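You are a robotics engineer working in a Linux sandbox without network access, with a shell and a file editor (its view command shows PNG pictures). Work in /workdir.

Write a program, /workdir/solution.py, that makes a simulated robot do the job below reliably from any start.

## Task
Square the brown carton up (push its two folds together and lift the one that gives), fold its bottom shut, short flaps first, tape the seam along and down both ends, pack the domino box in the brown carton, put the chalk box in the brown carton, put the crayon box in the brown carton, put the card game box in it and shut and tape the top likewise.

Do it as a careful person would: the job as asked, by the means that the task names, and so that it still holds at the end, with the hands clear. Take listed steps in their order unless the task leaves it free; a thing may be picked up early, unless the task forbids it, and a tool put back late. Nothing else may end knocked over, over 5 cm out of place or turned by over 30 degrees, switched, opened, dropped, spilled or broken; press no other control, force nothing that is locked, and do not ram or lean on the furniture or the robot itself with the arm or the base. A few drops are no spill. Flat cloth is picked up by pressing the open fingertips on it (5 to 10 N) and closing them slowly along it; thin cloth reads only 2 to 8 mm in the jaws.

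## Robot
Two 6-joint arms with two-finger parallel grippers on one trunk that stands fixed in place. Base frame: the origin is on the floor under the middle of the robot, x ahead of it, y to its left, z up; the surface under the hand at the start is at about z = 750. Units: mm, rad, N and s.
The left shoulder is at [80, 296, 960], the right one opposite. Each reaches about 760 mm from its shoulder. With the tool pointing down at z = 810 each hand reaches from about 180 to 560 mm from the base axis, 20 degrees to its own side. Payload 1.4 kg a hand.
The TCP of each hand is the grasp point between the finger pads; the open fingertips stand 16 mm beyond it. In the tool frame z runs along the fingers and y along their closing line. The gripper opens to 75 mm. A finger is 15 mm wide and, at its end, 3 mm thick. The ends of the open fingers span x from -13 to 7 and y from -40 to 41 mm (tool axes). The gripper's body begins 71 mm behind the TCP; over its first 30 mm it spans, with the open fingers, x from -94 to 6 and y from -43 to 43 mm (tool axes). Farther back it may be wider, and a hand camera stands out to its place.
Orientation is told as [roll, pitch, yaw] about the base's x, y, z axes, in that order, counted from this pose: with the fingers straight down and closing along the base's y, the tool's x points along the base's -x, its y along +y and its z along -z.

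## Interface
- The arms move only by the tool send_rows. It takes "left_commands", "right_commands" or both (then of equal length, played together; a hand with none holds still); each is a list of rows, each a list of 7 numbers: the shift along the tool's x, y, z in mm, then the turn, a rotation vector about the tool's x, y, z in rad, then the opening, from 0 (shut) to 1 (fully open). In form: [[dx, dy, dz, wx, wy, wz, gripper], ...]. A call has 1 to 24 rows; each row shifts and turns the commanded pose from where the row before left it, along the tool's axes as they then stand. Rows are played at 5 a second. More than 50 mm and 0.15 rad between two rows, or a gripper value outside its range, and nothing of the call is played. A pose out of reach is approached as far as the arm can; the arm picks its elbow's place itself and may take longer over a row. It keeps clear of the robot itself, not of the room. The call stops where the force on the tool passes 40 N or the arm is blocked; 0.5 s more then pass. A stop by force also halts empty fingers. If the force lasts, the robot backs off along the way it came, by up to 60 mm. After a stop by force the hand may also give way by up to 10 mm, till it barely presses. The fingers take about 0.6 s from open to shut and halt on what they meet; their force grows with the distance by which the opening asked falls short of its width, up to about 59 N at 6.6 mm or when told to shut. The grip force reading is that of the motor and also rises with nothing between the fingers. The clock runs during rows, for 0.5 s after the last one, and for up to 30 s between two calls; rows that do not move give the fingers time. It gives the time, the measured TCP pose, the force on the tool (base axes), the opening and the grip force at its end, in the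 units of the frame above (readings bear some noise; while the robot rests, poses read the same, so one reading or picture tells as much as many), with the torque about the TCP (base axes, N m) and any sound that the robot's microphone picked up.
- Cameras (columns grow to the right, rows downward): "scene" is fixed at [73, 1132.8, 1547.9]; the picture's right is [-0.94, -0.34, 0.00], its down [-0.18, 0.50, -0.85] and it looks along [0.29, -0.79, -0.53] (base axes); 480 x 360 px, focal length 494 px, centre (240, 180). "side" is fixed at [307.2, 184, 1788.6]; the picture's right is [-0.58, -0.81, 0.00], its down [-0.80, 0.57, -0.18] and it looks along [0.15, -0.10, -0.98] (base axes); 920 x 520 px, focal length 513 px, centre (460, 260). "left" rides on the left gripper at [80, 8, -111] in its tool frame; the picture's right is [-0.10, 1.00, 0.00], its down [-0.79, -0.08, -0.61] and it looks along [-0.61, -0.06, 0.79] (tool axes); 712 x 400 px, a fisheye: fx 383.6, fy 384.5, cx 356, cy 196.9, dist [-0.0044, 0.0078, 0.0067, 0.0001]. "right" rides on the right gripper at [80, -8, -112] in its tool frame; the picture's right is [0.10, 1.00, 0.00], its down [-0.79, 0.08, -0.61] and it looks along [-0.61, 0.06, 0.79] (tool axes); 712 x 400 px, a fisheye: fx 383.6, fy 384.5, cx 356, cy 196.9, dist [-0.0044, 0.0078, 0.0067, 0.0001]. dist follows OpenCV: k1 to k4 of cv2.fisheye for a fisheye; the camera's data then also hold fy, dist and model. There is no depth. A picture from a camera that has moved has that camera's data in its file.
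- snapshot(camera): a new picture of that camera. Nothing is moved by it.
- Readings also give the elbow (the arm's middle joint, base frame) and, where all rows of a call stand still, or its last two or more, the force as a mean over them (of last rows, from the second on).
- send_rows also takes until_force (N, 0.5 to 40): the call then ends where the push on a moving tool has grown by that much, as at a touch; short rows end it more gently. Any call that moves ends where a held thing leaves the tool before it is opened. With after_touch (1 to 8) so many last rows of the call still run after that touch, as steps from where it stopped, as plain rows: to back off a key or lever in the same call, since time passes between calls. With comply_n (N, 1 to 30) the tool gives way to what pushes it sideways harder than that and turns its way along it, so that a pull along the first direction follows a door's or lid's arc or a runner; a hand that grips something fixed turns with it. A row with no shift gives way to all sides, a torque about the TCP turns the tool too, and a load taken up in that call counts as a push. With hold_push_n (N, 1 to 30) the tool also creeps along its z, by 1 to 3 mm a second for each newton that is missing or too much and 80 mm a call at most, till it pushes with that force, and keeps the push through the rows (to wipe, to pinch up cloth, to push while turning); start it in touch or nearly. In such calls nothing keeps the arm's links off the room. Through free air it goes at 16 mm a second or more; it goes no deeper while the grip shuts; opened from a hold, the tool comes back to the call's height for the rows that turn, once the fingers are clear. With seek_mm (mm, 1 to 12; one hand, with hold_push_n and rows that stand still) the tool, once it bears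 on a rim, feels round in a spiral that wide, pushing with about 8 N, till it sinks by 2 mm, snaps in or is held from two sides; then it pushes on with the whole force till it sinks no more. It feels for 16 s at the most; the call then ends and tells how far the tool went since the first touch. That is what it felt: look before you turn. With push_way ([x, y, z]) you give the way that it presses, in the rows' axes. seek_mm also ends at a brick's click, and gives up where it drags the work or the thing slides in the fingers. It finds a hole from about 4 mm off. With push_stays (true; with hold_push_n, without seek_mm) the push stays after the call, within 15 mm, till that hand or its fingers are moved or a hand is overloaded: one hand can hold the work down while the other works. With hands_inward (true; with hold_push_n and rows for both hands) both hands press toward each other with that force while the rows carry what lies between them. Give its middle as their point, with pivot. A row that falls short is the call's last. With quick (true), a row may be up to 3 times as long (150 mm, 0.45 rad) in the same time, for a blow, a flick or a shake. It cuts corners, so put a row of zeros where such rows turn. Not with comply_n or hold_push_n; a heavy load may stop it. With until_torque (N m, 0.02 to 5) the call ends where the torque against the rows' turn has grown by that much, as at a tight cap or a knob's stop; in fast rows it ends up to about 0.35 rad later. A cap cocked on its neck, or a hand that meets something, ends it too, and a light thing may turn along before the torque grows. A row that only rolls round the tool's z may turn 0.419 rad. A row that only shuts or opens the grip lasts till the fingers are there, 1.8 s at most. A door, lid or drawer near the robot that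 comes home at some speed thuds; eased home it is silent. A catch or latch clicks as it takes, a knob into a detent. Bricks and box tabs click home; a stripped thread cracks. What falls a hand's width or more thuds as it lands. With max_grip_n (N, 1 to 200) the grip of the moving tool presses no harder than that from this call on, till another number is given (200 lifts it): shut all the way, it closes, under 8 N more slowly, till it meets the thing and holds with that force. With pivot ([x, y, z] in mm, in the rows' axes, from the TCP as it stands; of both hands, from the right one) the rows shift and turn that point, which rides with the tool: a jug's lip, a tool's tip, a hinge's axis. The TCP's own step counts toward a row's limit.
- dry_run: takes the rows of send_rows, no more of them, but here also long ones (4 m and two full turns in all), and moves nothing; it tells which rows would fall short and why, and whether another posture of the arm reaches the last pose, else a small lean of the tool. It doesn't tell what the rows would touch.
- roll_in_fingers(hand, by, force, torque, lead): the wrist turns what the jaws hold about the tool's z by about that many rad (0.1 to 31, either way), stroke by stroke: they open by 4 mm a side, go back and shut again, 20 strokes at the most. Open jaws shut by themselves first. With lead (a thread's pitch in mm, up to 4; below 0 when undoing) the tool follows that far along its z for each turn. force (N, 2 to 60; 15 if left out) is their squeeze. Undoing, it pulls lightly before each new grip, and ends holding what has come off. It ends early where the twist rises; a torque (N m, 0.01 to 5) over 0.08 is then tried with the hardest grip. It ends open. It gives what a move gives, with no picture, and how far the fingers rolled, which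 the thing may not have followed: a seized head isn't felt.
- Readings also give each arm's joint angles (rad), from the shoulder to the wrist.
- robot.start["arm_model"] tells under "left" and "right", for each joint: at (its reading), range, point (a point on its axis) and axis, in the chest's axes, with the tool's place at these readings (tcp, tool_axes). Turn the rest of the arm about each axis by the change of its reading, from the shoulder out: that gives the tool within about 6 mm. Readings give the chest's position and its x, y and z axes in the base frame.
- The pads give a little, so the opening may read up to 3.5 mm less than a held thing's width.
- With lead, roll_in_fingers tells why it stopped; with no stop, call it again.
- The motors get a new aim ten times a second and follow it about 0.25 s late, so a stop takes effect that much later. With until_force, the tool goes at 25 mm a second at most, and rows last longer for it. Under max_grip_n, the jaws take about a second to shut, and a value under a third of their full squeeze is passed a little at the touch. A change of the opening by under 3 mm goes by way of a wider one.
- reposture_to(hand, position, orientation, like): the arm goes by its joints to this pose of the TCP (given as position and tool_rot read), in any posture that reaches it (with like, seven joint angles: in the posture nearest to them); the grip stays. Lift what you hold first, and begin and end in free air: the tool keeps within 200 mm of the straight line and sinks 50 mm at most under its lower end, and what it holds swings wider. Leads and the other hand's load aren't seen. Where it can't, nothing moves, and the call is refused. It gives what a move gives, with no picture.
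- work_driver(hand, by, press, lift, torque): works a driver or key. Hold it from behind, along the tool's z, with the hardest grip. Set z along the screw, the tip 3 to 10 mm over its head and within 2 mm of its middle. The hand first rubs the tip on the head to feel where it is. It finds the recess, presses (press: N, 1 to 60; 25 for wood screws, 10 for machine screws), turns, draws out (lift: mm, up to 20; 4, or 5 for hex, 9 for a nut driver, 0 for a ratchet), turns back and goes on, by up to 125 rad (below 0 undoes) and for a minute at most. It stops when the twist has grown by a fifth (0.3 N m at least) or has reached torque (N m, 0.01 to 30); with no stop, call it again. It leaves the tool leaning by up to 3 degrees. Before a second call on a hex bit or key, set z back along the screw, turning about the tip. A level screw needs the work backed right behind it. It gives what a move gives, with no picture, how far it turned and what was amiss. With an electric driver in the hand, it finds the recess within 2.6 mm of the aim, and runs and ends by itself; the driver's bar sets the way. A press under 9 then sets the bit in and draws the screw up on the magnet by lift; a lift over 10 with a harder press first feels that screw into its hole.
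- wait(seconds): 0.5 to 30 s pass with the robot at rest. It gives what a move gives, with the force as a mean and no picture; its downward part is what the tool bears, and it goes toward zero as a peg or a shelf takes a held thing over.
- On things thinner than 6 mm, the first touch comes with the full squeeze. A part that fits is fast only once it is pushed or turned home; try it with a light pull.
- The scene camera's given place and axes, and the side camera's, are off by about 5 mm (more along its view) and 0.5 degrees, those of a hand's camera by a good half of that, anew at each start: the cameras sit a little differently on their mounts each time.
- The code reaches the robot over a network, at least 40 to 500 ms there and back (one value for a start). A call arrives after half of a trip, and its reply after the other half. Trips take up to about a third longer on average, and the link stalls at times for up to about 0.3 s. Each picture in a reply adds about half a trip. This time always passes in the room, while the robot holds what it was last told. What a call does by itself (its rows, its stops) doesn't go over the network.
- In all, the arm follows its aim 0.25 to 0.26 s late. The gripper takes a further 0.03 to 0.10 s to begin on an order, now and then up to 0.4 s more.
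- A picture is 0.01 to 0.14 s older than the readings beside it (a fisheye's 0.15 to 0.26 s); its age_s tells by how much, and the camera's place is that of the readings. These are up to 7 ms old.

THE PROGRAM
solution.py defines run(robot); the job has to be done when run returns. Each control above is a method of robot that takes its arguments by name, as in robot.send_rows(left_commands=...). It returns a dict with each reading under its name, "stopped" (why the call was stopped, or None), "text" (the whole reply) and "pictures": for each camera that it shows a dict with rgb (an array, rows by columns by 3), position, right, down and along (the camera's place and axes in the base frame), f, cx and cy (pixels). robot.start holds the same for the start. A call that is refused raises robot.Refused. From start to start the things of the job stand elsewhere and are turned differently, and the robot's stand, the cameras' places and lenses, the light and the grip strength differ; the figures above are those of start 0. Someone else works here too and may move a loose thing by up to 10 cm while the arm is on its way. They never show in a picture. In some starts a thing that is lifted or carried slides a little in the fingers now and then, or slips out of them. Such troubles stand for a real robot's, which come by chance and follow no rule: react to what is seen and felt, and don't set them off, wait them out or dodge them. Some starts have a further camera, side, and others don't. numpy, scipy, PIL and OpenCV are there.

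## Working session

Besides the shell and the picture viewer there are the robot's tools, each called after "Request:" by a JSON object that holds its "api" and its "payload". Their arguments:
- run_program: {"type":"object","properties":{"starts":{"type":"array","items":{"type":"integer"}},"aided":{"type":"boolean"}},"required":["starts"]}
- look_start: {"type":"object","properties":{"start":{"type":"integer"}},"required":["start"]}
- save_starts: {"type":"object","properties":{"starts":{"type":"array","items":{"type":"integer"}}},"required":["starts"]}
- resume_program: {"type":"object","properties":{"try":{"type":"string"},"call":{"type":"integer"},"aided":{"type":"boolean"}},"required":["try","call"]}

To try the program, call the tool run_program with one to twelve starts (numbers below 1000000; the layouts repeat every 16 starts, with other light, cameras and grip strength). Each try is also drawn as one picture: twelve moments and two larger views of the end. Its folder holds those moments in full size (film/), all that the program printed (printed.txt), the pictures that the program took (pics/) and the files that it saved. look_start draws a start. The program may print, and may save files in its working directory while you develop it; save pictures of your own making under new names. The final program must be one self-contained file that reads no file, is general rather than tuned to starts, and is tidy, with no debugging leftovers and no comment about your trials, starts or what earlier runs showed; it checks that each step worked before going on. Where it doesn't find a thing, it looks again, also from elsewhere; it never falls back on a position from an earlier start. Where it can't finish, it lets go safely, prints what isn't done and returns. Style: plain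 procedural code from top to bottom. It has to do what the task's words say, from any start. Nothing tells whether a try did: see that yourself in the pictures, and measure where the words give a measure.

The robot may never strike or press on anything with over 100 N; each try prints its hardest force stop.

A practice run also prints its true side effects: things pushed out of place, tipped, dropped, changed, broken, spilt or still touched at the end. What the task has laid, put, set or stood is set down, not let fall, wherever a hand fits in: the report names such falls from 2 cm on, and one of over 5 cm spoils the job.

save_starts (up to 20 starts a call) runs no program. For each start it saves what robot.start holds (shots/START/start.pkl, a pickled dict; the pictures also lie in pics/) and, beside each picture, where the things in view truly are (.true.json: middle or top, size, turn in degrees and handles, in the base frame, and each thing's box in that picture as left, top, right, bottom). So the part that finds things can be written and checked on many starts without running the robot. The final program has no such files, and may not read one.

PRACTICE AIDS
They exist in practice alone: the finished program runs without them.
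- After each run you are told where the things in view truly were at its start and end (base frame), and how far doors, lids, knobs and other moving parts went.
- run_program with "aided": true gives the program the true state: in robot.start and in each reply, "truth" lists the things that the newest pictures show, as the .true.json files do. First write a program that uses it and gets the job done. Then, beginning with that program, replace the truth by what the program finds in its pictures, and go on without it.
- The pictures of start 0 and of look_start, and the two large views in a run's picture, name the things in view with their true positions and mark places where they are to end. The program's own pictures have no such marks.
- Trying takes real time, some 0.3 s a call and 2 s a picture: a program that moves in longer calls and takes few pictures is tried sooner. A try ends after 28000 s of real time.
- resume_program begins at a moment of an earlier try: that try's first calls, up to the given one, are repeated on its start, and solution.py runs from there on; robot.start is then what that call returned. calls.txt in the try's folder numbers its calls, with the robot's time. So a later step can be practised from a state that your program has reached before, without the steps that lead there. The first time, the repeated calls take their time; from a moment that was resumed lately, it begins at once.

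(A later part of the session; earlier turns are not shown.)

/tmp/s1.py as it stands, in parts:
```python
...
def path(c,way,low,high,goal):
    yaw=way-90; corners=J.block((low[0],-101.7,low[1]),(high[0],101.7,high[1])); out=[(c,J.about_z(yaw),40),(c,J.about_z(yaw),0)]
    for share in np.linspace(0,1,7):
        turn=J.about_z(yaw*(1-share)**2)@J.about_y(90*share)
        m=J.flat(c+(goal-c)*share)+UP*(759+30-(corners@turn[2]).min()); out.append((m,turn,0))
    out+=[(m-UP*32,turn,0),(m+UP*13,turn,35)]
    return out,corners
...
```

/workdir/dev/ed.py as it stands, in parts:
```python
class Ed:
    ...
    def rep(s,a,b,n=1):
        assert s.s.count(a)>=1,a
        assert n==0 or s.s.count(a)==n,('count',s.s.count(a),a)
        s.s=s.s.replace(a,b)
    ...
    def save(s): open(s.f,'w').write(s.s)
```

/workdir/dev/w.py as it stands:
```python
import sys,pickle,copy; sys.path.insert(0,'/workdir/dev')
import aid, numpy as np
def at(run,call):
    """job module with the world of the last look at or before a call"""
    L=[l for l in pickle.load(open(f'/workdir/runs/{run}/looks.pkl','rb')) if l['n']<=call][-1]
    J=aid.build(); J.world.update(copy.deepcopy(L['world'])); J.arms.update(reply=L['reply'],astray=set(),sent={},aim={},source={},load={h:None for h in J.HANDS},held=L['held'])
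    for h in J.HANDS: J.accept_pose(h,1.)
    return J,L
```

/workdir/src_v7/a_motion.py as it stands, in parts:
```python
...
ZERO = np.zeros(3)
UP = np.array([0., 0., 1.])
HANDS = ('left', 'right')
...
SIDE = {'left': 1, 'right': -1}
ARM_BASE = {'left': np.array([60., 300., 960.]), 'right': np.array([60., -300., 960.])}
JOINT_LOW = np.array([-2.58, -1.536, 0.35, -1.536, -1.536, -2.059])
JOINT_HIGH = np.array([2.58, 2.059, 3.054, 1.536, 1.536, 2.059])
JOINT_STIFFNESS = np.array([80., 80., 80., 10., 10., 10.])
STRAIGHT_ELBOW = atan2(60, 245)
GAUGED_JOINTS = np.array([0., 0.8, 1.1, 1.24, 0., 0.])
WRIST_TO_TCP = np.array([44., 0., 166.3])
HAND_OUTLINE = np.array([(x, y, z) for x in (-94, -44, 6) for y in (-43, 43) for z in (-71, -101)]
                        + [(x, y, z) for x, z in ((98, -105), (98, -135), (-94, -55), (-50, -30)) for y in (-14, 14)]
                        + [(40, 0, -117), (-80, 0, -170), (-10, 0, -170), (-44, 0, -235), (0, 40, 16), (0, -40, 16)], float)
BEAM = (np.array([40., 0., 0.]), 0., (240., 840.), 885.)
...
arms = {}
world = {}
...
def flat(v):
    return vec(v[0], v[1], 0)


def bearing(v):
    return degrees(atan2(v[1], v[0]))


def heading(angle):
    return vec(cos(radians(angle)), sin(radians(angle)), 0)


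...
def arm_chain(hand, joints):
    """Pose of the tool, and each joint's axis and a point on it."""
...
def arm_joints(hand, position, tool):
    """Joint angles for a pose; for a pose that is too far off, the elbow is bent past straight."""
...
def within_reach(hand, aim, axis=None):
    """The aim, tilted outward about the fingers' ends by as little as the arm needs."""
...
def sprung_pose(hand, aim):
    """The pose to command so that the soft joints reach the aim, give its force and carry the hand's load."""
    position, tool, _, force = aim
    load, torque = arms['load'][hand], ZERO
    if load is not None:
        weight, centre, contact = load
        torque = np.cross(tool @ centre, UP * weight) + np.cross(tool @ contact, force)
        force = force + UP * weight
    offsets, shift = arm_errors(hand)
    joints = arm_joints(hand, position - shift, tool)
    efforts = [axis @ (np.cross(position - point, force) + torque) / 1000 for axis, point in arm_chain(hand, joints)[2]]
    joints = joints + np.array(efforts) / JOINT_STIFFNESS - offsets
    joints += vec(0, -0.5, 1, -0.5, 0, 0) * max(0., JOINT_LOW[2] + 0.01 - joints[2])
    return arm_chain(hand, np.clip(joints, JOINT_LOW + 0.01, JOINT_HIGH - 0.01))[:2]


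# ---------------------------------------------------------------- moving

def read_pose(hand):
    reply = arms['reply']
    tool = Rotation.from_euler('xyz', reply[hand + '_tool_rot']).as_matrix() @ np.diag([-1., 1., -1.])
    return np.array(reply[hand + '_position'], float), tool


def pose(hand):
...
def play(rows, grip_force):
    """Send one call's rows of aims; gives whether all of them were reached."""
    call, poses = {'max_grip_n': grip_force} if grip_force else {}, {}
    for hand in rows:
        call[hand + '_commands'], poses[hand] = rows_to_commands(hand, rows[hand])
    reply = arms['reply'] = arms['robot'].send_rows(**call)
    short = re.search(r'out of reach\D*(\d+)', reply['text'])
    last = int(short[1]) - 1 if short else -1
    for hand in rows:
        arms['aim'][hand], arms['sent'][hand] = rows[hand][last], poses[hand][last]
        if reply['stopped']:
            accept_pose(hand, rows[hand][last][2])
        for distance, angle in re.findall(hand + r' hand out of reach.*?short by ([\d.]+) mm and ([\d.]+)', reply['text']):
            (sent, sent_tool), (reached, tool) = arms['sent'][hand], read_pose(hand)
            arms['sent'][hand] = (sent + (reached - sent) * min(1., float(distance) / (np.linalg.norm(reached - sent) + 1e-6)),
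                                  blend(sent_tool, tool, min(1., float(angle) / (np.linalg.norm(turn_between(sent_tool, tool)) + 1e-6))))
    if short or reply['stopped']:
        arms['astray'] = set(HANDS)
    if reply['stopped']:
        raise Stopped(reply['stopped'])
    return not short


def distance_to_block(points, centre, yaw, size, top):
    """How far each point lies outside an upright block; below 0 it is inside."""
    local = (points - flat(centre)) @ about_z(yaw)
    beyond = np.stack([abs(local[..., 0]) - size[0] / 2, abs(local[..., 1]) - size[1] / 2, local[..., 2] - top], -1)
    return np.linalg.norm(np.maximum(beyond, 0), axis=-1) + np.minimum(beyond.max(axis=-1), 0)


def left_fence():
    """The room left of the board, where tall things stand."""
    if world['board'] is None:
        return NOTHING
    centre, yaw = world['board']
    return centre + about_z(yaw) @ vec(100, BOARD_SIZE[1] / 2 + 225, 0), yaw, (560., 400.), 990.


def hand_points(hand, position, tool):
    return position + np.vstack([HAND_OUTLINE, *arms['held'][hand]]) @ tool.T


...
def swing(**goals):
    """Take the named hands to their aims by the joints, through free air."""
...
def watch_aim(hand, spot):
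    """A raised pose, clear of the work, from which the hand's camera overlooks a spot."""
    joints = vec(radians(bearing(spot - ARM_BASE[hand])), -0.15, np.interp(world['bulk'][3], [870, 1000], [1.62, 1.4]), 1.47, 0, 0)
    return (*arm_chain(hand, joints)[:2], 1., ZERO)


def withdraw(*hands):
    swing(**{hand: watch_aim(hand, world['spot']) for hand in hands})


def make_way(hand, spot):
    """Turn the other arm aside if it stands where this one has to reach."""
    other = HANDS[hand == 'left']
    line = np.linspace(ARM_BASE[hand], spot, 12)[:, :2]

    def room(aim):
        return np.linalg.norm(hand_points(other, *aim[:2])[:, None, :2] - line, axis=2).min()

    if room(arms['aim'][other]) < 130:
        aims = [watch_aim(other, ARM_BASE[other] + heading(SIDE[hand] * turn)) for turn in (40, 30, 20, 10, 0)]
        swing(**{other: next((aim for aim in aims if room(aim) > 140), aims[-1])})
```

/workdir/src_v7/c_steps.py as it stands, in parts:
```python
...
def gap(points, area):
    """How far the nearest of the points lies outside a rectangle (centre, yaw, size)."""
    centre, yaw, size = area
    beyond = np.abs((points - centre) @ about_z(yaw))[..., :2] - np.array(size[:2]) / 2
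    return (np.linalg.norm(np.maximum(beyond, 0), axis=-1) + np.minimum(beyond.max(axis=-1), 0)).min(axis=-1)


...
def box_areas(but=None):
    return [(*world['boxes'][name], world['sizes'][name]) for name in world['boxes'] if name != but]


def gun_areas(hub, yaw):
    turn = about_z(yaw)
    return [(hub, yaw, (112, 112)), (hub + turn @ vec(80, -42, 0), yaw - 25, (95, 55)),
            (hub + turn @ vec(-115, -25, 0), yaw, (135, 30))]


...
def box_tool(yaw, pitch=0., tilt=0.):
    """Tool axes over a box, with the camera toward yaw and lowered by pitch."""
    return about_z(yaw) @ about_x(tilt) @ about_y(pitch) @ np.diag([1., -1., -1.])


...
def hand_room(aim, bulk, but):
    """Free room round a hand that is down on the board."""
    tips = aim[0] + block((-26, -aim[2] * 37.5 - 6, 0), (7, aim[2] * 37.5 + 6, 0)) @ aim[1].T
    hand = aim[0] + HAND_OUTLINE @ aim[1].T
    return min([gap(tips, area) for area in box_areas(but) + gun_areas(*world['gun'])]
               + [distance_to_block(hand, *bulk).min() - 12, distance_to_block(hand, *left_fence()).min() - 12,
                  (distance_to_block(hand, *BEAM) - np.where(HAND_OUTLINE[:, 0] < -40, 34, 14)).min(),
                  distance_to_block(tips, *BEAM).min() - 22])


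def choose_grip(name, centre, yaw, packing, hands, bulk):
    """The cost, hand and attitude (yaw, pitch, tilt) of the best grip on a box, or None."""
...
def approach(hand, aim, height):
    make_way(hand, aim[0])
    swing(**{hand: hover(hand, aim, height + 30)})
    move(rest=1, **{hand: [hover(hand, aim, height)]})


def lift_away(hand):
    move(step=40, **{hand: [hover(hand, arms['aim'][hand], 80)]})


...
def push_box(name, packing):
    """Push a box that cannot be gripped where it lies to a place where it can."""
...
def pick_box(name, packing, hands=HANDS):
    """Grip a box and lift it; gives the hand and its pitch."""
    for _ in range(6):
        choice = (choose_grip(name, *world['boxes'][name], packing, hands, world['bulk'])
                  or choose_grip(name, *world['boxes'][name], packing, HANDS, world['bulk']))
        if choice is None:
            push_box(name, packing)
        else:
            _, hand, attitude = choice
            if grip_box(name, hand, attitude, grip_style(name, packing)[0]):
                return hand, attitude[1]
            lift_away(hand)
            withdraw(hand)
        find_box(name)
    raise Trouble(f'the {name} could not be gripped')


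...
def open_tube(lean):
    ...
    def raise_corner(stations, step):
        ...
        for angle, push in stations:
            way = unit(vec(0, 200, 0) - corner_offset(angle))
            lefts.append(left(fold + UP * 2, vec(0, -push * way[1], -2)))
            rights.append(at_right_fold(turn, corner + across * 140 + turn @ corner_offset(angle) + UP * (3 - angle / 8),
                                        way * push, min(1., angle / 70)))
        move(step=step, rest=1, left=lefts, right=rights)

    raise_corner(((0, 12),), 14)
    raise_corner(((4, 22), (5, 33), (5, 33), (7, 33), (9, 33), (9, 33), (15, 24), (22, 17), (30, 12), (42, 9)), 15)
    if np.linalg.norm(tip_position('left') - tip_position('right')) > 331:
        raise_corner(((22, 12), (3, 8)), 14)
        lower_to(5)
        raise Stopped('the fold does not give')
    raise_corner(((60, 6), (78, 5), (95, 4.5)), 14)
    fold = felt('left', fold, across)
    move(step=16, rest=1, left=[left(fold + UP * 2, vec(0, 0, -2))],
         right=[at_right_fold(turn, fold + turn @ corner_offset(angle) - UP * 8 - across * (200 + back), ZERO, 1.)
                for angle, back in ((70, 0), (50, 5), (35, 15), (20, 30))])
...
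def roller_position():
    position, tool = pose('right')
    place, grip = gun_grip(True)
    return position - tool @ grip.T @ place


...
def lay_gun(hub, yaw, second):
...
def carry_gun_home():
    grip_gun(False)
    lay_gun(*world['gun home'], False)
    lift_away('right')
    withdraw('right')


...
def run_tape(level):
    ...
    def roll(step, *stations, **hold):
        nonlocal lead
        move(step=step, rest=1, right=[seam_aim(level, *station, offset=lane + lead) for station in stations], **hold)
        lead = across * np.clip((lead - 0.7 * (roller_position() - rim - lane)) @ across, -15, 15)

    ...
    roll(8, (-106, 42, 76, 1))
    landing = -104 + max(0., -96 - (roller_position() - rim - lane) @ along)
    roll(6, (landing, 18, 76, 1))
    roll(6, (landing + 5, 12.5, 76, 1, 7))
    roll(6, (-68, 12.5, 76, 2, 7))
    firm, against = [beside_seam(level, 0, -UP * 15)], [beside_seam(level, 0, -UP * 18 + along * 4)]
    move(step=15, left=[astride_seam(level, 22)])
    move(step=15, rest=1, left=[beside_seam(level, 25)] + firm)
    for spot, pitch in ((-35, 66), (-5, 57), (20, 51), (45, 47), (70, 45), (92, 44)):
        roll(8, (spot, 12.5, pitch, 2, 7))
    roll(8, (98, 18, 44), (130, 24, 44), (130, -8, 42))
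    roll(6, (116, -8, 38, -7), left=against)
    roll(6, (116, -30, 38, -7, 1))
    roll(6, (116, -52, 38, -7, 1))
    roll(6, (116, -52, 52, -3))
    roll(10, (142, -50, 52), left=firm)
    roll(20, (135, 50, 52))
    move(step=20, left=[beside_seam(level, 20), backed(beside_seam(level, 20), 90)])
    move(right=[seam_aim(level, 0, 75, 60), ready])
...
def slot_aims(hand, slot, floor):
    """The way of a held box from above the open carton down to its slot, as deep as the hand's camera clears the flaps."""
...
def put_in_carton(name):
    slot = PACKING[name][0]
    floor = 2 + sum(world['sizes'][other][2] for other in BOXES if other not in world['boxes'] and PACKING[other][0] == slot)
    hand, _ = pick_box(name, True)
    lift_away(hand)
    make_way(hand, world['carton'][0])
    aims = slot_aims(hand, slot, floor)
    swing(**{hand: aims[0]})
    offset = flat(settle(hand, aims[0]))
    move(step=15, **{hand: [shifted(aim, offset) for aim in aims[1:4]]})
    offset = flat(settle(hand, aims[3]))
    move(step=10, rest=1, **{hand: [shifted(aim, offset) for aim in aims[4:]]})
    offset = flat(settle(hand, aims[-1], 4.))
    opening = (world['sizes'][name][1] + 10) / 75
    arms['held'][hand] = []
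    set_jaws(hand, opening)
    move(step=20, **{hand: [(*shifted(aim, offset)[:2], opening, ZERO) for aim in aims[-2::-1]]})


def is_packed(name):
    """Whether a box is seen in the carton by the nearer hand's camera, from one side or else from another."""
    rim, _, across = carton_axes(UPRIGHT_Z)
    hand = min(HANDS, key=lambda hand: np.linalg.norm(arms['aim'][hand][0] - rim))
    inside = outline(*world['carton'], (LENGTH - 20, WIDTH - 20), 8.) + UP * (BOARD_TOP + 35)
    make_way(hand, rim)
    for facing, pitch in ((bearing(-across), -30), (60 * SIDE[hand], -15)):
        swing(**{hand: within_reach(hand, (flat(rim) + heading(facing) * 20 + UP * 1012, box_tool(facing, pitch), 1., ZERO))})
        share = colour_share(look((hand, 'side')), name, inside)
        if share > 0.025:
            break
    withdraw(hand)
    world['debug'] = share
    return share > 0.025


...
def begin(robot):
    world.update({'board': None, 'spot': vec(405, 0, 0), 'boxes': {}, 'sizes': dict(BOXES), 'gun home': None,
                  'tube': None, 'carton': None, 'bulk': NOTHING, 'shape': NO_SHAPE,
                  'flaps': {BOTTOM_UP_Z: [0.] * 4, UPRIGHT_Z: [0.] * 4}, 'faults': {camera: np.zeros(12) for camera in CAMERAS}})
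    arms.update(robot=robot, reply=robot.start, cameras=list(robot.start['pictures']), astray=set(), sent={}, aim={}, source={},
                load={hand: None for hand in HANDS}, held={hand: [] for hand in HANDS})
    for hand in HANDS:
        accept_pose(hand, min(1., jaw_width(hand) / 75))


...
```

View /workdir/v/a.png

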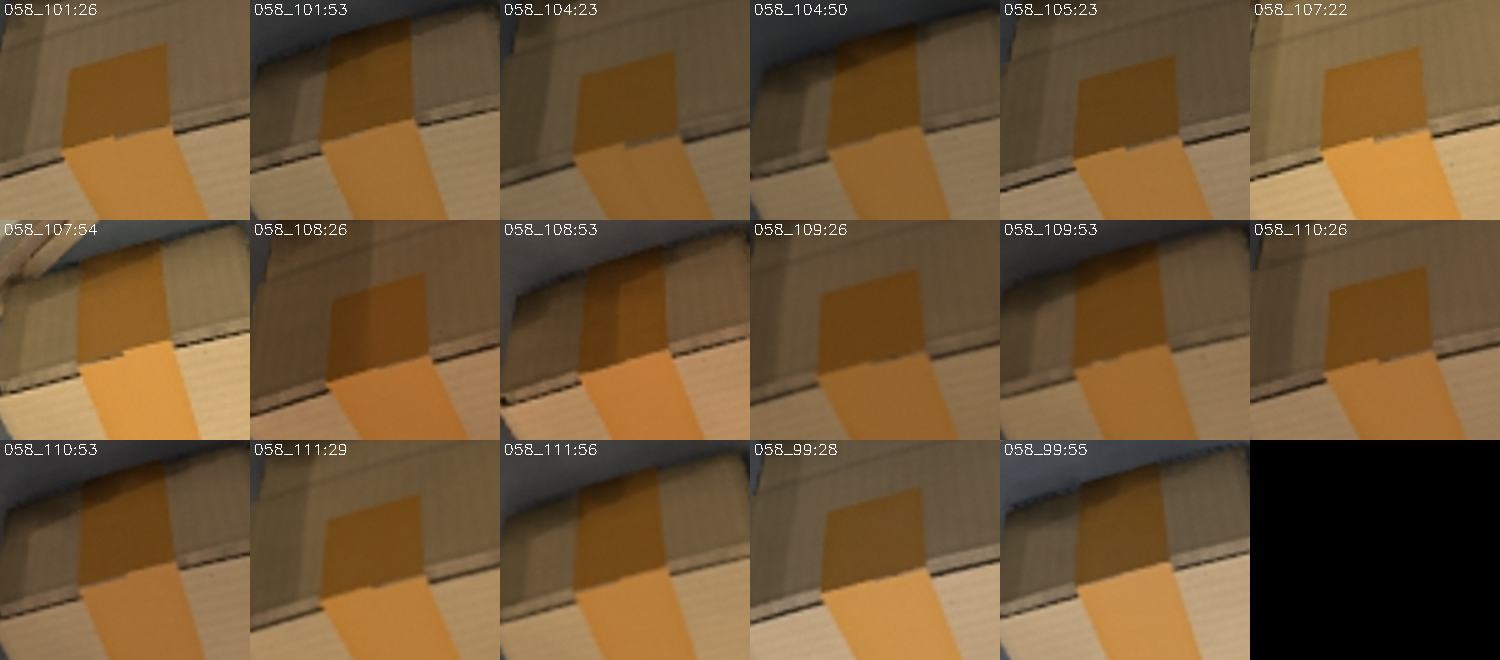

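```bash
cd /workdir; sed -n '1,84p;125,440p' src/b_vision.py
```

```text
# ---------------------------------------------------------------- pictures

def project(view, points):
    """The pixels at which points appear."""
    local = (points - view['position']) @ view['axes']
    aside = np.hypot(local[..., 0], local[..., 1]) + 1e-9
    angle = np.arctan2(aside, local[..., 2])
    if view['dist'] is None:
        radius = np.tan(np.minimum(angle, 1.3))
    else:
        radius = angle * np.polyval([*view['dist'][::-1], 1], np.minimum(angle, 1.3) ** 2)
    return local[..., :2] * (radius / aside)[..., None] * view['focal'] + view['centre']


def sample(image, pixels):
    """An image's values at pixels; 0 outside it."""
    grid = pixels.reshape(-1, pixels.shape[-2], 2).astype(np.float32)
    values = cv2.remap(image, grid[..., 0], grid[..., 1], cv2.INTER_LINEAR)
    return values.reshape(pixels.shape[:-1] + image.shape[2:])


def robot_parts(camera):
    """Clouds of points, each round a part of the robot that may hide something from a camera."""
    parts = [block((-80, -425, 820), (160, 425, BEAM[3]))] if camera not in HANDS else []
    for hand in HANDS:
        position, tool = pose(hand)
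        inner = jaw_width(hand) / 2
        finger = np.vstack([block((-13, inner, 16), (7, inner + 4, 16)), block((-94, inner + 3, -58), (8, inner + 27, -71))])
        pieces = [finger, finger * vec(1, -1, 1), block((-96, -52, -71), (8, 52, -101))]
        if camera != hand:
            pieces += [block((-80, -40, -100), (-5, 40, -270)), block((-140, -36, -125), (-44, 36, -205)),
                       block((0, -18, -100), (100, 18, -138))]
            hinges = arm_chain(hand, arm_joints(hand, position, tool))[2]
            shoulder, elbow, fore = (point for _, point in hinges[1:4])
            crook = elbow + about(hinges[2][0], -76) @ unit(fore - elbow) * 60
            parts += [np.vstack([point + LINK for point in link]) for link in ((shoulder, elbow), (elbow, crook, fore))]
        parts += [position + piece @ tool.T for piece in pieces]
    return parts


def camera_place(camera, picture):
    """A camera's true position and axes, and how these would change with each of its faults."""
    turn, _, back = np.linalg.svd(np.column_stack([picture[key] for key in ('right', 'down', 'along')]))
    position, turn, joints = vec(*picture['position']), turn @ back, np.zeros((6, 6))
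    if camera in HANDS:
        (read, read_tool), (true, tool) = read_pose(camera), pose(camera)
        position, turn = true + tool @ read_tool.T @ (position - read), tool @ read_tool.T @ turn
        hinges = arm_chain(camera, arm_joints(camera, true, tool))[2]
        gauged, _, gauged_hinges = arm_chain(camera, GAUGED_JOINTS)
        joints = np.array([[*np.radians(np.cross(axis, position - point) - np.cross(gauged_axis, gauged - gauged_point)), *axis]
                           for (axis, point), (gauged_axis, gauged_point) in zip(hinges, gauged_hinges)]).T
    mount = block_diag(turn, turn)
    return shifted_camera(position, turn, mount @ world['faults'][camera][:6]), np.hstack([mount, joints])


def shifted_camera(position, turn, error):
    return position + error[:3], Rotation.from_rotvec(np.radians(error[3:])).as_matrix() @ turn


def corrected(view, error):
    """The view from a camera that is shifted and turned a little from its expected place."""
    position, turn = shifted_camera(*view['expected'], error)
    return {**view, 'error': error, 'position': position, 'axes': turn}


def as_view(camera, picture):
    """A picture with its colours balanced on grey things, and the mask of what the robot leaves in sight."""
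    expected, sway = camera_place(camera, picture)
    view = corrected({'name': camera, 'expected': expected, 'sway': sway, 'focal': vec(picture['f'], picture.get('fy', picture['f'])),
                      'centre': vec(picture['cx'], picture['cy']) - 0.5, 'dist': picture.get('dist')}, np.zeros(6))
    rgb = cv2.GaussianBlur(picture['rgb'].astype(np.float32), (0, 0), 0.8) + 4
    grey = rgb[(np.ptp(rgb, axis=2) < 0.22 * rgb.mean(axis=2)) & (abs(rgb.mean(axis=2) - 75) < 45)]
    if len(grey) > 500:
        rgb *= np.median(grey.mean(axis=1, keepdims=True) / grey, axis=0)
    channels = rgb @ CHANNELS.T.astype(np.float32)
    view['chroma'] = channels[..., 1:] / channels[..., :1]
    light = cv2.GaussianBlur(channels[..., 0], (0, 0), 2)[..., None]
    view['slopes'] = [cv2.Sobel(channels, -1, x, y, scale=1 / 8) / light for x, y in ((1, 0), (0, 1))]
    hidden = np.zeros(rgb.shape[:2], np.uint8)
    for part in robot_parts(camera):
        cloud = (part[:, None] + (part[None] - part[:, None]) * np.linspace(0, 0.5, 4)[:, None, None, None]).reshape(-1, 3)
        rays = cloud - view['position']
        cloud = cloud[rays @ view['axes'][:, 2] > 0.3 * np.linalg.norm(rays, axis=1)]
        if len(cloud) > 2:
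# ---------------------------------------------------------------- fitting shapes to pictures
# A shape is an array of faces, each a parallelogram given by its four corners.

def placed(faces, x, y, yaw):
    return vec(x, y, 0) + faces @ about_z(yaw).T


def walls(ring, low, high):
    """Upright faces between the (x, y) points of a line."""
    return np.array([[(*a, low), (*b, low), (*b, high), (*a, high)] for a, b in zip(ring, ring[1:])], float)


def cuboid(low, high):
    ring = [(low[0], low[1]), (high[0], low[1]), (high[0], high[1]), (low[0], high[1])]
    return np.vstack([walls(ring + ring[:1], low[2], high[2]), [[(*corner, z) for corner in ring] for z in (high[2], low[2])]])


def disc(centre, radius):
    rim = [centre + heading(angle) * radius for angle in range(0, 360, 20)]
    return np.array([[rim[k - 1], rim[k], rim[k + 8], rim[k + 9]] for k in range(9)])


def spread_over(faces, spacing):
    """Points all over a shape."""
    points = []
    for a, b, _, d in faces:
        u, v = ((np.arange(count) + 0.5) / count for count in (int(np.linalg.norm(end - a) / spacing) + 1 for end in (b, d)))
        points.append((a + u[:, None, None] * (b - a) + v[:, None] * (d - a)).reshape(-1, 3))
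    return np.vstack(points)


def lead_of(faces, origin, points):
    """How far before each point a shape cuts the line of sight to it; -inf where the line misses."""
    corner, a, b = faces[:, 0], faces[:, 1] - faces[:, 0], faces[:, 3] - faces[:, 0]
    normal = np.cross(a, b)
    rays = points - origin
    share = ((corner - origin) * normal).sum(axis=1) / (rays @ normal.T + 1e-9)
    hits = origin + share[..., None] * rays[:, None] - corner
    scale = (normal ** 2).sum(axis=1, keepdims=True)
    inside = [abs((hits * dual / scale).sum(axis=2) - 0.5) < 0.5 for dual in (np.cross(b, normal), np.cross(normal, a))]
    return np.where(inside[0] & inside[1] & (share > 0), 1 - share, -np.inf).max(axis=1) * np.linalg.norm(rays, axis=1)


def edge_marks(faces, spacing):
    """Marks along a shape's edges, each as the numbers of the edge's two corners and a share of the way."""
    corners, done, marks = faces.reshape(-1, 3), set(), []
    for first in range(len(corners)):
        second = first - first % 4 + (first + 1) % 4
        middle = tuple(np.round(corners[first] + corners[second]))
        count = int(np.linalg.norm(corners[second] - corners[first]) / spacing + 0.7) * (middle not in done)
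        done.add(middle)
        marks += [(first, second, (k + 0.5) / count) for k in range(count)]
    return np.array(marks)


def marked(faces, marks):
    """The points at marks, and the ways along their edges."""
    a, b = (faces.reshape(-1, 3)[marks[:, k].astype(int)] for k in (0, 1))
    return a + (b - a) * marks[:, 2:], (b - a) / np.linalg.norm(b - a, axis=1, keepdims=True)


def match_edges(view, faces, marks, colour, reach, screen):
    """Look within reach across a shape's visible edges for the edges in a picture.

    Gives the marks in sight, and for each the pixel found, the picture's normal in mm a pixel, and how clear the edge is.
    """
    points, ways = marked(faces, marks)
    across = np.cross(ways, points - view['position'])
    slant = np.linalg.norm(across, axis=1) / np.linalg.norm(points - view['position'], axis=1)
    across /= np.linalg.norm(across, axis=1, keepdims=True) + 1e-9
    sides = [np.isfinite(lead_of(faces, view['position'], points + across * step)) * 1. for step in (2, -2)]
    inward = sides[0] - sides[1]
    pixels = project(view, points)
    seen = (lead_of(screen, view['position'], points) < 5) & (sample(view['clear'], pixels) > 0.9) & (slant > 0.25)
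    if colour in EDGE_HUES:
        seen &= inward != 0
    if not seen.any():
        return marks[seen], np.zeros((0, 2)), np.zeros((0, 2)), np.zeros(0)
    points, ways, across, inward, pixels = (part[seen] for part in (points, ways, across, inward, pixels))
    along = project(view, points + ways) - pixels
    normal = along[:, ::-1] * vec(1, -1) / np.linalg.norm(along, axis=1, keepdims=True)
    scale = ((project(view, points + across) - pixels) * normal).sum(axis=1, keepdims=True)
    offsets = np.linspace(-reach, reach, 21 + 2 * reach)
    probes = pixels[:, None] + (normal * scale)[:, None] * offsets[:, None]
    slope = sum(sample(view['slopes'][k], probes + along[:, None] * step) * (normal * np.sign(scale))[:, None, k, None]
                for k in (0, 1) for step in (-3, 0, 3)) / 3
    if colour in EDGE_HUES:
        strength = slope[..., 1:] @ heading(EDGE_HUES[colour])[:2] * inward[:, None]
    else:
        strength = np.hypot(slope[..., 0] * 0.3, slope[..., 1])
    strength = strength * sample(view['clear'], probes)
    peaks = np.pad((strength[:, 1:-1] >= strength[:, :-2]) & (strength[:, 1:-1] >= strength[:, 2:]), ((0, 0), (1, 1)))
    clearness = np.maximum(0, 1 - 0.006 / np.maximum(strength, 1e-6)) * peaks
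    best = np.arange(len(points)), (clearness * np.exp(-(offsets / reach) ** 2 / 2)).argmax(axis=1)
    return marks[seen], probes[best], normal / scale, clearness[best]


def fit(views, parts, guess, spread, reaches, screen=NO_SHAPE, faults=None):
    """Adjust some numbers, and the cameras' places, until shapes lie on their edges in the pictures.

    parts(numbers) gives (shape, colour, spacing of marks) for each thing, and spread tells how far the guess may be off.
    Each column of faults is a further way in which the cameras may be off together.
    Gives the numbers, the share of the last thing's edges that were found, and the amount of each fault.
    """
    count = len(guess)
    prior = np.concatenate([guess, np.zeros(6 * len(views))])
    state = np.concatenate([guess] + [view['error'] for view in views])
    freedom = np.diag(np.concatenate([spread] + [HAND_JITTER if view['name'] in HANDS else FIXED_JITTER for view in views]))
    if faults is not None:
        freedom = np.hstack([freedom, np.pad(faults, ((count, 0), (0, 0)))])
    marks = [edge_marks(faces, spacing) for faces, _, spacing in parts(guess)]

    def misses(things, camera, matches):
        return np.concatenate([((project(camera, marked(faces, found[0])[0]) - found[1]) * found[2]).sum(axis=1)
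                               for (faces, _, _), found in zip(things, matches)])

    for reach in reaches:
        things, nudged = parts(state[:count]), [parts(state[:count] + nudge) for nudge in np.eye(count) * 0.01]
        solid = np.vstack([faces for faces, _, _ in things] + [screen])
        miss, clearness, last, by_numbers, by_camera = [], [], [], [], []
        for view in views:
            matches = [match_edges(view, faces, spots, colour, reach, solid) for (faces, colour, _), spots in zip(things, marks)]
            miss.append(misses(things, view, matches))
            clearness += [found[3] for found in matches]
            last += [np.full(len(found[3]), found is matches[-1]) for found in matches]
            by_numbers.append(np.reshape([misses(other, view, matches) - miss[-1] for other in nudged], (count, len(miss[-1]))).T)
            by_camera.append(np.transpose([misses(things, corrected(view, view['error'] + nudge), matches) - miss[-1]
                                           for nudge in np.eye(6) * 0.01]))
        slopes = np.hstack([np.vstack(by_numbers), block_diag(*by_camera)]) / 0.01
        miss, clearness, last = np.concatenate(miss), np.concatenate(clearness), np.concatenate(last)
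        at_prior, pulls = miss - slopes @ (state - prior), slopes @ freedom
        for width in np.linspace(0.6, 0.2, 6) * max(reach, 6):
            weighted = pulls.T * clearness / (1 + (miss / width) ** 2) ** 2 / 16
            amounts = -np.linalg.solve(weighted @ pulls + np.eye(len(weighted)), weighted @ at_prior)
            miss = at_prior + pulls @ amounts
        state = prior + freedom @ amounts
        views[:] = [corrected(view, error) for view, error in zip(views, state[count:].reshape(-1, 6))]
    return state[:count], (last & (clearness > 0.3) & (abs(miss) < 2.5)).sum() / (last.sum() + 10), amounts[len(state):]


def search(views, maps, points, weights, xs, ys, yaws):
    """The score, place and yaw, out of a grid, at which points fall best on the views' maps."""
    places = np.array([(x, y, 0) for x in xs for y in ys])
    best = (-np.inf,)
    for yaw in yaws:
        cloud = places[:, None] + points @ about_z(yaw).T
        scores = sum(sample(image * view['clear'], project(view, cloud)) @ weights for view, image in zip(views, maps))
        best = max(best, (scores.max() / abs(weights).sum(), *places[scores.argmax(), :2], yaw))
    return best


def around(middle, reach, step):
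    return middle + np.arange(-reach, reach + 1, step)


# ---------------------------------------------------------------- the board

def mat_faces(room=0.):
    x, y = np.array(BOARD_SIZE) / 2 - 12.5 + room
    return np.array([[(x, y, BOARD_TOP), (-x, y, BOARD_TOP), (-x, -y, BOARD_TOP), (x, -y, BOARD_TOP)]])


def mat_part():
    centre, yaw = world['board']
    return placed(mat_faces(), *centre[:2], yaw), 'mat', 20


def find_board(views):
    """Find the dark mat in its wooden frame, and from its edges in all the views the faults of cameras and joints."""
    rings = [marked(mat_faces(room), edge_marks(mat_faces(), 50))[0] for room in (-22, 22)]
    maps = [cv2.blur(1 - 2 * np.clip((view['chroma'][..., 0] - 0.03) / 0.05, 0, 1), (5, 5)) for view in views]
    _, *place = search(views, maps, np.vstack(rings), np.repeat([1., -1.], len(rings[0])),
                       around(450, 160, 10), around(0, 240, 10), around(0, 12, 3))
    spreads = {camera: HAND_FAULTS if camera in HANDS else FIXED_FAULTS for camera in CAMERAS}
    faults = np.vstack([np.hstack([view['sway'] * spreads[camera] * (camera == view['name']) for camera in CAMERAS]) for view in views])
    (x, y, yaw), support, amounts = fit(views, lambda place: [(placed(mat_faces(), *place), 'mat', 16)], place, (30, 30, 5),
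                                        (60, 45, 30, 20, 12, 8, 5, 4), faults=faults)
    if support < 0.45:
        return False
    world['board'] = vec(x, y, 0), yaw
    for camera, amount in zip(CAMERAS, amounts.reshape(-1, 12)):
        world['faults'][camera] = world['faults'][camera] + amount * spreads[camera]
    views[:] = [corrected({**view, 'expected': (view['position'], view['axes'])}, np.zeros(6)) for view in views]
    world['debug'] = support
    return True


def on_whole_board(step):
    centre = world['board'][0]
    return around(centre[0], BOARD_SIZE[0] / 2 + 20, step), around(centre[1], BOARD_SIZE[1] / 2 + 20, step)


def near(centre, reach, step):
    return around(centre[0], reach, step), around(centre[1], reach, step)


# ---------------------------------------------------------------- boxes and tape gun

def box_faces(length, width, height):
    return cuboid((-length / 2, -width / 2, BOARD_TOP), (length / 2, width / 2, BOARD_TOP + height))


def gun_faces():
    """The red parts, and the tape, in the gun's axes."""
    hub = GUN_HUB + vec(6, 1, 0)
    roll = [(hub + heading(angle) * 54)[:2] for angle in range(0, 361, 20)]
    return (np.vstack([disc(hub + UP * 26, 37), cuboid((-292, 22, -19), (-167, 42, 19))]),
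            np.vstack([walls(roll, -24, 24), disc(hub + UP * 24, 54), disc(hub - UP * 24, 54)]))


def lying(faces):
    """A part of the gun as it lies, from the foot of its hub."""
    return faces - GUN_HUB + UP * GUN_LYING_Z


def hide(view, faces):
    """A mask without what a shape covers."""
    mask = np.ones_like(view['clear'])
    for face in faces:
        rim = np.vstack([np.linspace(face[k - 1], face[k], 6) for k in range(4)])
        cv2.fillPoly(mask, [project(view, rim).astype(np.int32)], 0)
    return cv2.erode(mask, np.ones((9, 9), np.uint8))


def filled(mask):
    """Each patch of a mask filled out to its convex outline, as a box is without its print."""
    patches = np.zeros_like(mask)
    for contour in cv2.findContours((mask > 0.5).astype(np.uint8), cv2.RETR_EXTERNAL, cv2.CHAIN_APPROX_SIMPLE)[0]:
        if cv2.contourArea(contour) > 12:
            cv2.fillConvexPoly(patches, cv2.convexHull(contour), 1)
    return patches


def locate_box(views, name, places):
    """Find a box among some places, lying flat or, as it may after a fall, on its side."""
    length, width, height = BOXES[name]
    gun = placed(lying(np.vstack(gun_faces())), *world['gun'][0][:2], world['gun'][1])
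    maps = [filled(likeness(view, name) * (hide(view, gun) if name == 'domino box' else 1)) for view in views]
    points = spread_over(box_faces(length, width, height)[:5], 24)
    weights = np.ones(len(points))
    _, x, y, _ = search(views, maps, points, weights, *places, (0, 60, 120))
    score, *guess = search(views, maps, points, weights, *near((x, y), 36, 6), range(0, 180, 10))
    if score < 0.3:
        return False
    plain = [{**view, 'slopes': [slope * (1 - cv2.erode(patch, np.ones((9, 9), np.uint8)))[..., None] for slope in view['slopes']]}
             for view, patch in zip(views, maps)]
    trials = []
    for size, doubt in (((length, width, height), 0.), ((length, height, width), 0.12)):
        place, support, _ = fit(list(plain), lambda place: [mat_part(), (placed(box_faces(*size), *place), name, 6)], guess,
                                (20, 20, 20), (16, 10, 6, 4), np.vstack([world['shape'], gun]))
        trials.append((support - doubt, size, *place))
    support, size, x, y, yaw = max(trials)
    world['debug'] = score, [trial[0] for trial in trials]
    if support > 0.45:
        world['boxes'][name], world['sizes'][name] = (vec(x, y, 0), yaw), size
    return support > 0.45


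def find_box(name):
    look_round(lambda views: locate_box(views, name, on_whole_board(14)), f'the {name} is not to be seen')


def see_box(name, hand):
    return locate_box(look((hand, 'scene', 'side')), name, near(world['boxes'][name][0], 110, 12))


def locate_gun(views, places):
    red, tape = (lying(faces) for faces in gun_faces())
    maps = [likeness(view, 'red') - likeness(view, 'tape') for view in views]
    clouds = [spread_over(red[:9], 20), spread_over(red[[-2]], 10), spread_over(tape[:18:2], 30)]
    points = np.vstack(clouds)
    weights = np.concatenate([np.full(len(cloud), sign / len(cloud)) for cloud, sign in zip(clouds, (1, 1, -1))])
    _, x, y, _ = search(views, maps, points, weights, *places, range(0, 360, 60))
    score, *place = search(views, maps, points, weights, *near((x, y), 24, 6), range(-180, 180, 5))
    if score < 0.3:
        return False
    (x, y, yaw), support, _ = fit(list(views), lambda place: [mat_part(), (placed(red, *place), 'red', 6)], place, (20, 20, 15),
                                  (14, 9, 6, 4), np.vstack([world['shape'], placed(tape[:18] - UP * 8, *place)]))
    world['debug'] = score, support
    if support > 0.35:
        world['gun'] = vec(x, y, 0), yaw
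    return support > 0.35


def find_gun():
    look_round(lambda views: locate_gun(views, on_whole_board(14)), 'the tape gun is not to be seen')


def see_gun():
    return locate_gun(look(('right', 'scene', 'side')), near(world['gun'][0], 110, 12))


def handle_stays():
    """Whether the gun's handle is still seen under the hand."""
    hub, yaw = world['gun']
    share = colour_share(look(('right', 'scene', 'side')), 'red', placed(lying(spread_over(gun_faces()[0][[-2]], 8)), *hub[:2], yaw))
    world['debug'] = share
    return share > 0.5


def roller_error(views):
    """How far the held gun's roller is from where it should be, as the gun has slid and sagged in the fingers."""
    position, tool = pose('right')
    place, grip = gun_grip(True)
    red, roll = gun_faces()
    tape = np.vstack([roll, walls([(-55, 66), (-8, -8), (0, -12), (9, -8), (12, 0)], -24, 24)])

    def held(points, shift_x, shift_y, shift_z, sag):
        return position + ((points - place) @ about_y(sag).T + vec(shift_x, shift_y, shift_z)) @ grip @ tool.T

    numbers, support, _ = fit(list(views), lambda numbers: [mat_part(), (held(red, *numbers), 'red', 8), (held(tape, *numbers), 'tape', 6)],
                              np.zeros(4), (5, 2, 2, 2.5), (14, 10, 6, 4), world['shape'])
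    world['debug'] = numbers, support
    return held(ZERO, *numbers) - roller_position() if support > 0.25 else ZERO
```

```bash
cd /workdir; cat > /tmp/e.py <<'E'
import sys; sys.path.insert(0,'/workdir/dev')
from ed import Ed
a=Ed('src/a_motion.py')
a.rep('''JOINT_STIFFNESS = np.array([80., 80., 80., 10., 10., 10.])
''','''JOINT_STIFFNESS = np.array([80., 80., 80., 10., 10., 10.])
MOST_JOINT_LAG = 0.44
''')
a.rep('''    return arm_chain(hand, np.clip(joints, JOINT_LOW + 0.01, JOINT_HIGH - 0.01))[:2]

''','''    return arm_chain(hand, np.clip(joints, JOINT_LOW + 0.01, JOINT_HIGH - 0.01))[:2]


def hardest_push(hand, way):
    """The force along a way at which a joint would lag so far that the arm counts as blocked."""
    position, tool = arms['aim'][hand][:2]
    hinges = arm_chain(hand, arm_joints(hand, position, tool))[2]
    levers = np.abs([axis @ np.cross(position - point, way) / 1000 for axis, point in hinges])
    return MOST_JOINT_LAG / (levers / JOINT_STIFFNESS).max()

''')
a.rep('''        arms['astray'] = set(HANDS)
    if reply''','''        arms['astray'] = set(HANDS)
    if short and "robot's body" in reply['text']:
        arms['caution'] += 4
    if reply''')
a.rep('''def make_way(hand, spot):
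    """Turn the other arm aside if it stands where this one has to reach."""
    other = HANDS[hand == 'left']
    line = np.linspace(ARM_BASE[hand], spot, 12)[:, :2]

    def room(aim):
        return np.linalg.norm(hand_points(other, *aim[:2])[:, None, :2] - line, axis=2).min()
''','''def make_way(hand, goal):
    """Turn the other arm aside if it stands where this one has to reach."""
    other = HANDS[hand == 'left']
    own = np.vstack([np.linspace(ARM_BASE[hand], goal[0], 12), goal[0] + HAND_OUTLINE @ goal[1].T / 2])

    def room(aim):
        return np.linalg.norm((hand_points(other, *aim[:2])[:, None] - own)[..., :2], axis=2).min()
''')
a.save()
c=Ed('src/c_steps.py')
c.rep('''    return min([gap(tips, area) for area in box_areas(but) + gun_areas(*world['gun'])]
               + [distance_to_block(hand, *bulk).min() - 12, distance_to_block(hand, *left_fence()).min() - 12,
                  (distance_to_block(hand, *BEAM) - np.where(HAND_OUTLINE[:, 0] < -40, 34, 14)).min(),
                  distance_to_block(tips, *BEAM).min() - 22])
''','''    from_robot = min((distance_to_block(hand, *BEAM) - np.where(HAND_OUTLINE[:, 0] < -40, 34, 14)).min(),
                     distance_to_block(tips, *BEAM).min() - 17,
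                     *(np.linalg.norm((hand - base)[:, :2], axis=1).min() - 105 for base in ARM_BASE.values()))
    return min([gap(tips, area) for area in box_areas(but) + gun_areas(*world['gun'])]
               + [distance_to_block(hand, *obstacle).min() - 12 for obstacle in (bulk, left_fence())]
               + [from_robot - min(arms['caution'], 10)])
''')
c.rep("    make_way(hand, aim[0])\n","    make_way(hand, aim)\n")
c.rep('''                return hand, attitude[1]
''','''                arms['caution'] = 0
                return hand, attitude[1]
''')
c.rep('''    make_way(hand, world['carton'][0])
    aims = slot_aims(hand, slot, floor)
''','''    aims = slot_aims(hand, slot, floor)
    make_way(hand, aims[0])
''')
c.rep('''    make_way(hand, rim)
    for facing, pitch in ((bearing(-across), -30), (60 * SIDE[hand], -15)):
        swing(**{hand: within_reach(hand, (flat(rim) + heading(facing) * 20 + UP * 1012, box_tool(facing, pitch), 1., ZERO))})
''','''    for facing, pitch in ((bearing(-across), -30), (60 * SIDE[hand], -15)):
        aim = within_reach(hand, (flat(rim) + heading(facing) * 20 + UP * 1012, box_tool(facing, pitch), 1., ZERO))
        make_way(hand, aim)
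        swing(**{hand: aim})
''')
c.rep('''    raise_corner(((4, 22), (5, 33), (5, 33), (7, 33), (9, 33), (9, 33), (15, 24), (22, 17), (30, 12), (42, 9)), 15)
''','''    hard = min(33., hardest_push('right', across))
    raise_corner(((4, 22), (5, hard), (5, hard), (7, hard), (9, hard), (9, hard), (15, 24), (22, 17), (30, 12), (42, 9)), 15)
''')
c.rep('''    lay_gun(*world['gun home'], False)
    lift_away('right')
    withdraw('right')
''','''    lay_gun(*world['gun home'], False)
    lift_away('right')
    swing(right=watch_aim('right', world['gun home'][0]))
''')
c.rep('''    for spot, pitch in ((-35, 66), (-5, 57), (20, 51), (45, 47), (70, 45), (92, 44)):
        roll(8, (spot, 12.5, pitch, 2, 7))
''','''    for spot, pitch in ((-35, 66), (-5, 57), (15, 52), (38, 48), (60, 45)):
        roll(8, (spot, 12.5, pitch, 2, 7))
    ahead = (roller_position() - rim - lane) @ along - 60
    roll(8, (87 - ahead, 12.5, 44, 2, 7))
''')
c.rep("astray=set(), sent={}","astray=set(), caution=0, sent={}")
c.save()
E
python3 /tmp/e.py; sed -i "s/astray=set(),sent={}/astray=set(),caution=0,sent={}/" dev/w.py; cat dev/fk.sh; time bash dev/fk.sh 0 1 2 3 4 5 6 7 8 9 10 11 12 13 14 15 2>&1 | cut -c1-200 | tail -70
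```

```text
#!/bin/bash
# all warnings once, with the starts where they occur
cd /workdir; for s in "$@"; do echo $s; done | xargs -P2 -I{} sh -c 'python dev/fake2.py {} > /tmp/fk_{}.txt 2>&1'
python - "$@" <<'P'
import sys,re,collections
W=collections.OrderedDict(); T=[]
for s in sys.argv[1:]:
    L=open(f'/tmp/fk_{s}.txt').read().split('\n')
    for l in L:
        m=re.match(r'\s+FAKE (.*) (\S+)$',l)
        if m: W.setdefault(m[1].replace("'",''),[]).append(f'{s}:{m[2]}')
        elif l.startswith('=='): T.append(s+':'+l.split()[4])
        elif l.startswith('#'): W.setdefault(l[:140],[]).append(f'{s}:0')
        elif 'Error' in l: W.setdefault(str([x.split('"')[-1].strip(', ') for x in L if x.startswith('  File')][-3:])+l[:100],[]).append(f'{s}:0')
for k,v in W.items(): print(k,*(v if len(v)<5 else [f'{len(v)}x',min(v,key=lambda x:float(x.split(':')[1]))]))
print(*T)
P
carton left [set_creases:433, attempt:27] 16x 0:-3
hand-hand [fold_short_flaps:603, attempt:27] 16x 0:-15
hand-hand [fold_long_flaps:641, attempt:27] 16x 0:-2
domino box left [open_tube:388, attempt:27] 1:-3 6:-2
beam right [set_box_down:237, move_box_clear:273] 5:0 8:0 13:0 14:0
beam right [set_jaws:453, set_box_down:239] 5:0 8:0 13:0 14:0
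beam left [push_box:173, pick_box:222] 15:-2
beam left [push_box:174, pick_box:222] 15:-1
0:813 1:729 2:787 3:791 4:772 5:769 6:808 7:748 8:744 9:780 10:793 11:757 12:763 13:767 14:767 15:790
real	1m55.747s
user	3m41.110s
sys	0m7.470s
```

```bash
cd /workdir; sed -n '440,552p' src/b_vision.py; cat > dev/build.py <<'E'
import re
parts=[open(f'/workdir/src/{f}').read().strip('\n') for f in ('a_motion.py','b_vision.py','c_steps.py')]
s='\n\n\n'.join(parts)+'\n'
s=''.join(l for l in s.splitlines(True) if "world['debug']" not in l)
open('/workdir/solution.py','w').write(s); print(len(s.splitlines()),'lines')
E
python3 dev/build.py; python3 -m pyflakes solution.py 2>&1 | head; cat > /tmp/a.py <<'E'
import sys; sys.path.insert(0,'/workdir/dev')
from w import *
J,L=at('058_start105',364); W=J.world; n='crayon box'
print(J.choose_grip(n,*W['boxes'][n],True,J.HANDS,W['bulk']))
J.arms['caution']=10
print(J.choose_grip(n,*W['boxes'][n],True,J.HANDS,W['bulk']))
def ap(hand,aim,h):
    print(hand,aim[0],aim[1].round(2).tolist(),sys._getframe(1).f_locals['way'],sys._getframe(1).f_locals['travel']); raise SystemExit
J.approach=ap
J.push_box(n,True)
E
python3 /tmp/a.py
```

```text
# ---------------------------------------------------------------- carton

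def carton_faces(corner=90., upper=(0, 0, 0, 0), thickness=2.):
    """Walls, upper flaps and lower flaps about the carton's middle: its long walls run along x, and it is open along z.

    Each four come in the order long, short, long, short.
    """
    ring = [vec(a * LENGTH / 2, b * thickness, 0) + heading(corner) * b * 70 for a, b in ((1, 1), (-1, 1), (-1, -1), (1, -1), (1, 1))]
    sides, ups, downs = [], [], []
    for k, (a, b) in enumerate(zip(ring, ring[1:])):
        hinge, inward = UP * (HEIGHT / 2 + 3.5 * (1 - k % 2)), np.cross(UP, unit(b - a))
        sides.append([a - hinge, b - hinge, b + hinge, a + hinge])
        for flaps, sign, angle in ((ups, 1, upper[k]), (downs, -1, 0)):
            reach = (UP * sign * cos(radians(angle)) + inward * sin(radians(angle))) * (FLAP + 1.5)
            flaps.append([a + hinge * sign, b + hinge * sign, b + hinge * sign + reach, a + hinge * sign + reach])
    return np.array(sides + ups + downs)


def tube_faces(x, y, yaw, angle):
    """The carton lying open-ended on a long wall, its short walls risen by an angle."""
    faces = carton_faces(180 - angle, thickness=3.5)[..., [2, 0, 1]]
    return placed(faces + UP * (BOARD_TOP + 3.5) + corner_offset(angle) / 2, x, y, yaw)


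def side_faces(x, y, way):
    """The carton lying on a long wall with its shut bottom ahead."""
    return placed(carton_faces(upper=(90, 90, 90, 90))[..., [2, 0, 1]] + UP * (BOARD_TOP + WIDTH / 2), x, y, way - 90)


def standing_faces(level, x, y, way, corner, *flaps):
    faces = carton_faces(corner, flaps) if level == BOTTOM_UP_Z else carton_faces(corner, flaps)[:8]
    return placed(faces + UP * level, x, y, way)


def is_shut(level):
    return min(world['flaps'][level]) > 85


def carton_family(posture):
    """For a posture: the shape, the headings to try, guesses at its further numbers, and how far all may be off."""
    if posture == LYING:
        return tube_faces, around(0, 50, 10), [(2,), (25,), (45,), (65,), (86,)], (20, 20, 6, 8)
    if posture == ON_SIDE:
        return side_faces, around(90, 50, 10), [()], (20, 20, 8)
    flap_spread = [0.3 if is_shut(posture) else 6] * 4
    return partial(standing_faces, posture), range(0, 180, 10), [(89, *world['flaps'][posture])], (20, 20, 8, 1.5, *flap_spread)


def best_place(views, faces, places, yaws):
    """Where a shape of the carton covers the most cardboard and the least of anything else."""
    maps = [cv2.blur(likeness(view, 'cardboard') * 2 - 1, (5, 5)) for view in views]
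    points = spread_over(faces, 60)
    return search(views, maps, points, np.ones(len(points)), *places, yaws)[1:]


def fit_carton(views, posture, guess, reaches=(28, 20, 12, 7, 4)):
    """The support and the numbers of the carton's shape in a posture, and the views as adjusted to it."""
    shape, _, _, spread = carton_family(posture)
    views = list(views)
    numbers, support, _ = fit(views, lambda numbers: [mat_part(), (shape(*numbers), 'cardboard', 12)], guess, spread, reaches)
    return support, list(numbers), posture, views


def refit_flaps(views, level, numbers):
    """Where an upper flap is not seen as expected, try it at all other angles."""
    def support(flap, angle):
        faces = standing_faces(level, *numbers[:4 + flap], angle, *numbers[5 + flap:])
        marks = edge_marks(faces, 12)
        marks = marks[marks[:, 0] // 4 == 4 + flap]
        clearness = np.concatenate([match_edges(view, faces, marks, 'cardboard', 3, faces)[3] for view in views])
        return (clearness > 0.4).sum() / (len(clearness) + 10)

    for flap in (0, 2, 1, 3):
        expected = support(flap, numbers[4 + flap])
        if expected < 0.6:
            best, angle = max((support(flap, angle), angle) for angle in range(-12, 130, 4))
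            if best > max(0.55, expected + 0.15):
                numbers[4 + flap] = angle
    return fit_carton(views, level, numbers, (12, 7, 4))


def note_carton(posture, numbers):
    """Keep the carton's place, its shape, and the block round it that the hands have to pass."""
    x, y, yaw = numbers[:3]
    world['posture'], world['shape'] = posture, carton_family(posture)[0](*numbers)
    if posture == LYING:
        world['tube'] = vec(x, y, 0), yaw, numbers[3]
    else:
        world['carton'] = vec(x, y, 0), yaw % 180
        world['flaps'][posture] = numbers[4:]
    local = world['shape'].reshape(-1, 3) @ about_z(yaw)
    low, high = local.min(axis=0), local.max(axis=0)
    world['footprint'] = about_z(yaw) @ flat(low + high) / 2, yaw, (high - low)[:2]
    world['bulk'] = (*world['footprint'], high[2]) if high[2] > BOARD_TOP + 40 else NOTHING


def locate_carton(views, postures):
    """Find the carton in whichever of the postures fits best, near its expected place if it has one."""
    guesses = []
    for posture in postures:
        shape, yaws, rests, _ = carton_family(posture)
        expected = world['tube' if posture == LYING else 'carton']
        if expected:
            guesses += [(posture, vec(*expected[0][:2], expected[1], *rest)) for rest in rests]
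        places = near(expected[0], 130, 13) if expected else on_whole_board(16)
        guesses += [(posture, vec(*best_place(views, shape(0, 0, 0, *rest), places, yaws), *rest)) for rest in rests[:None if expected else 1]]
    trials = []
    for nudge in [ZERO] + [heading(angle) * 26 + UP * 7 * (-1) ** k for k, angle in enumerate(range(0, 360, 45))]:
        trials += [fit_carton(views, posture, guess + np.pad(nudge, (0, len(guess) - 3))) for posture, guess in guesses]
        support, numbers, posture, fitted = max(trials, key=lambda trial: trial[0])
        if support > 0.56:
            break
2073 lines
python3.13: No module named pyflakes
(np.float64(32.509113414053274), 'left', (np.float64(109.57859630332497), 14, 6))
None
left [229.2 329.9 784.8] [[-0.43, -0.9, -0.06], [-0.89, 0.43, -0.13], [0.14, 0.0, -0.99]] [ 0.1 -1.   0. ] 110
```

```bash
cd /workdir; SOL=1 bash dev/fk.sh 9 7 2>&1 | tail -3 | cut -c1-200; cp -r src src_v8; cp solution.py src_v8/solution.py; grep -n "debug\|open(\|import" solution.py | head -20
```

```text
['line 73, in <module>', 'line 2068, in run']AttributeError: 'Fake2' object has no attribute 'Refused' 9:0 7:0
9:2 7:2
6:import re
7:from contextlib import suppress
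8:from functools import partial
9:from itertools import chain, product
10:from math import acos, asin, atan2, cos, degrees, hypot, pi, radians, sin
12:import cv2
13:import numpy as np
14:from scipy.linalg import block_diag
15:from scipy.spatial.transform import Rotation
```

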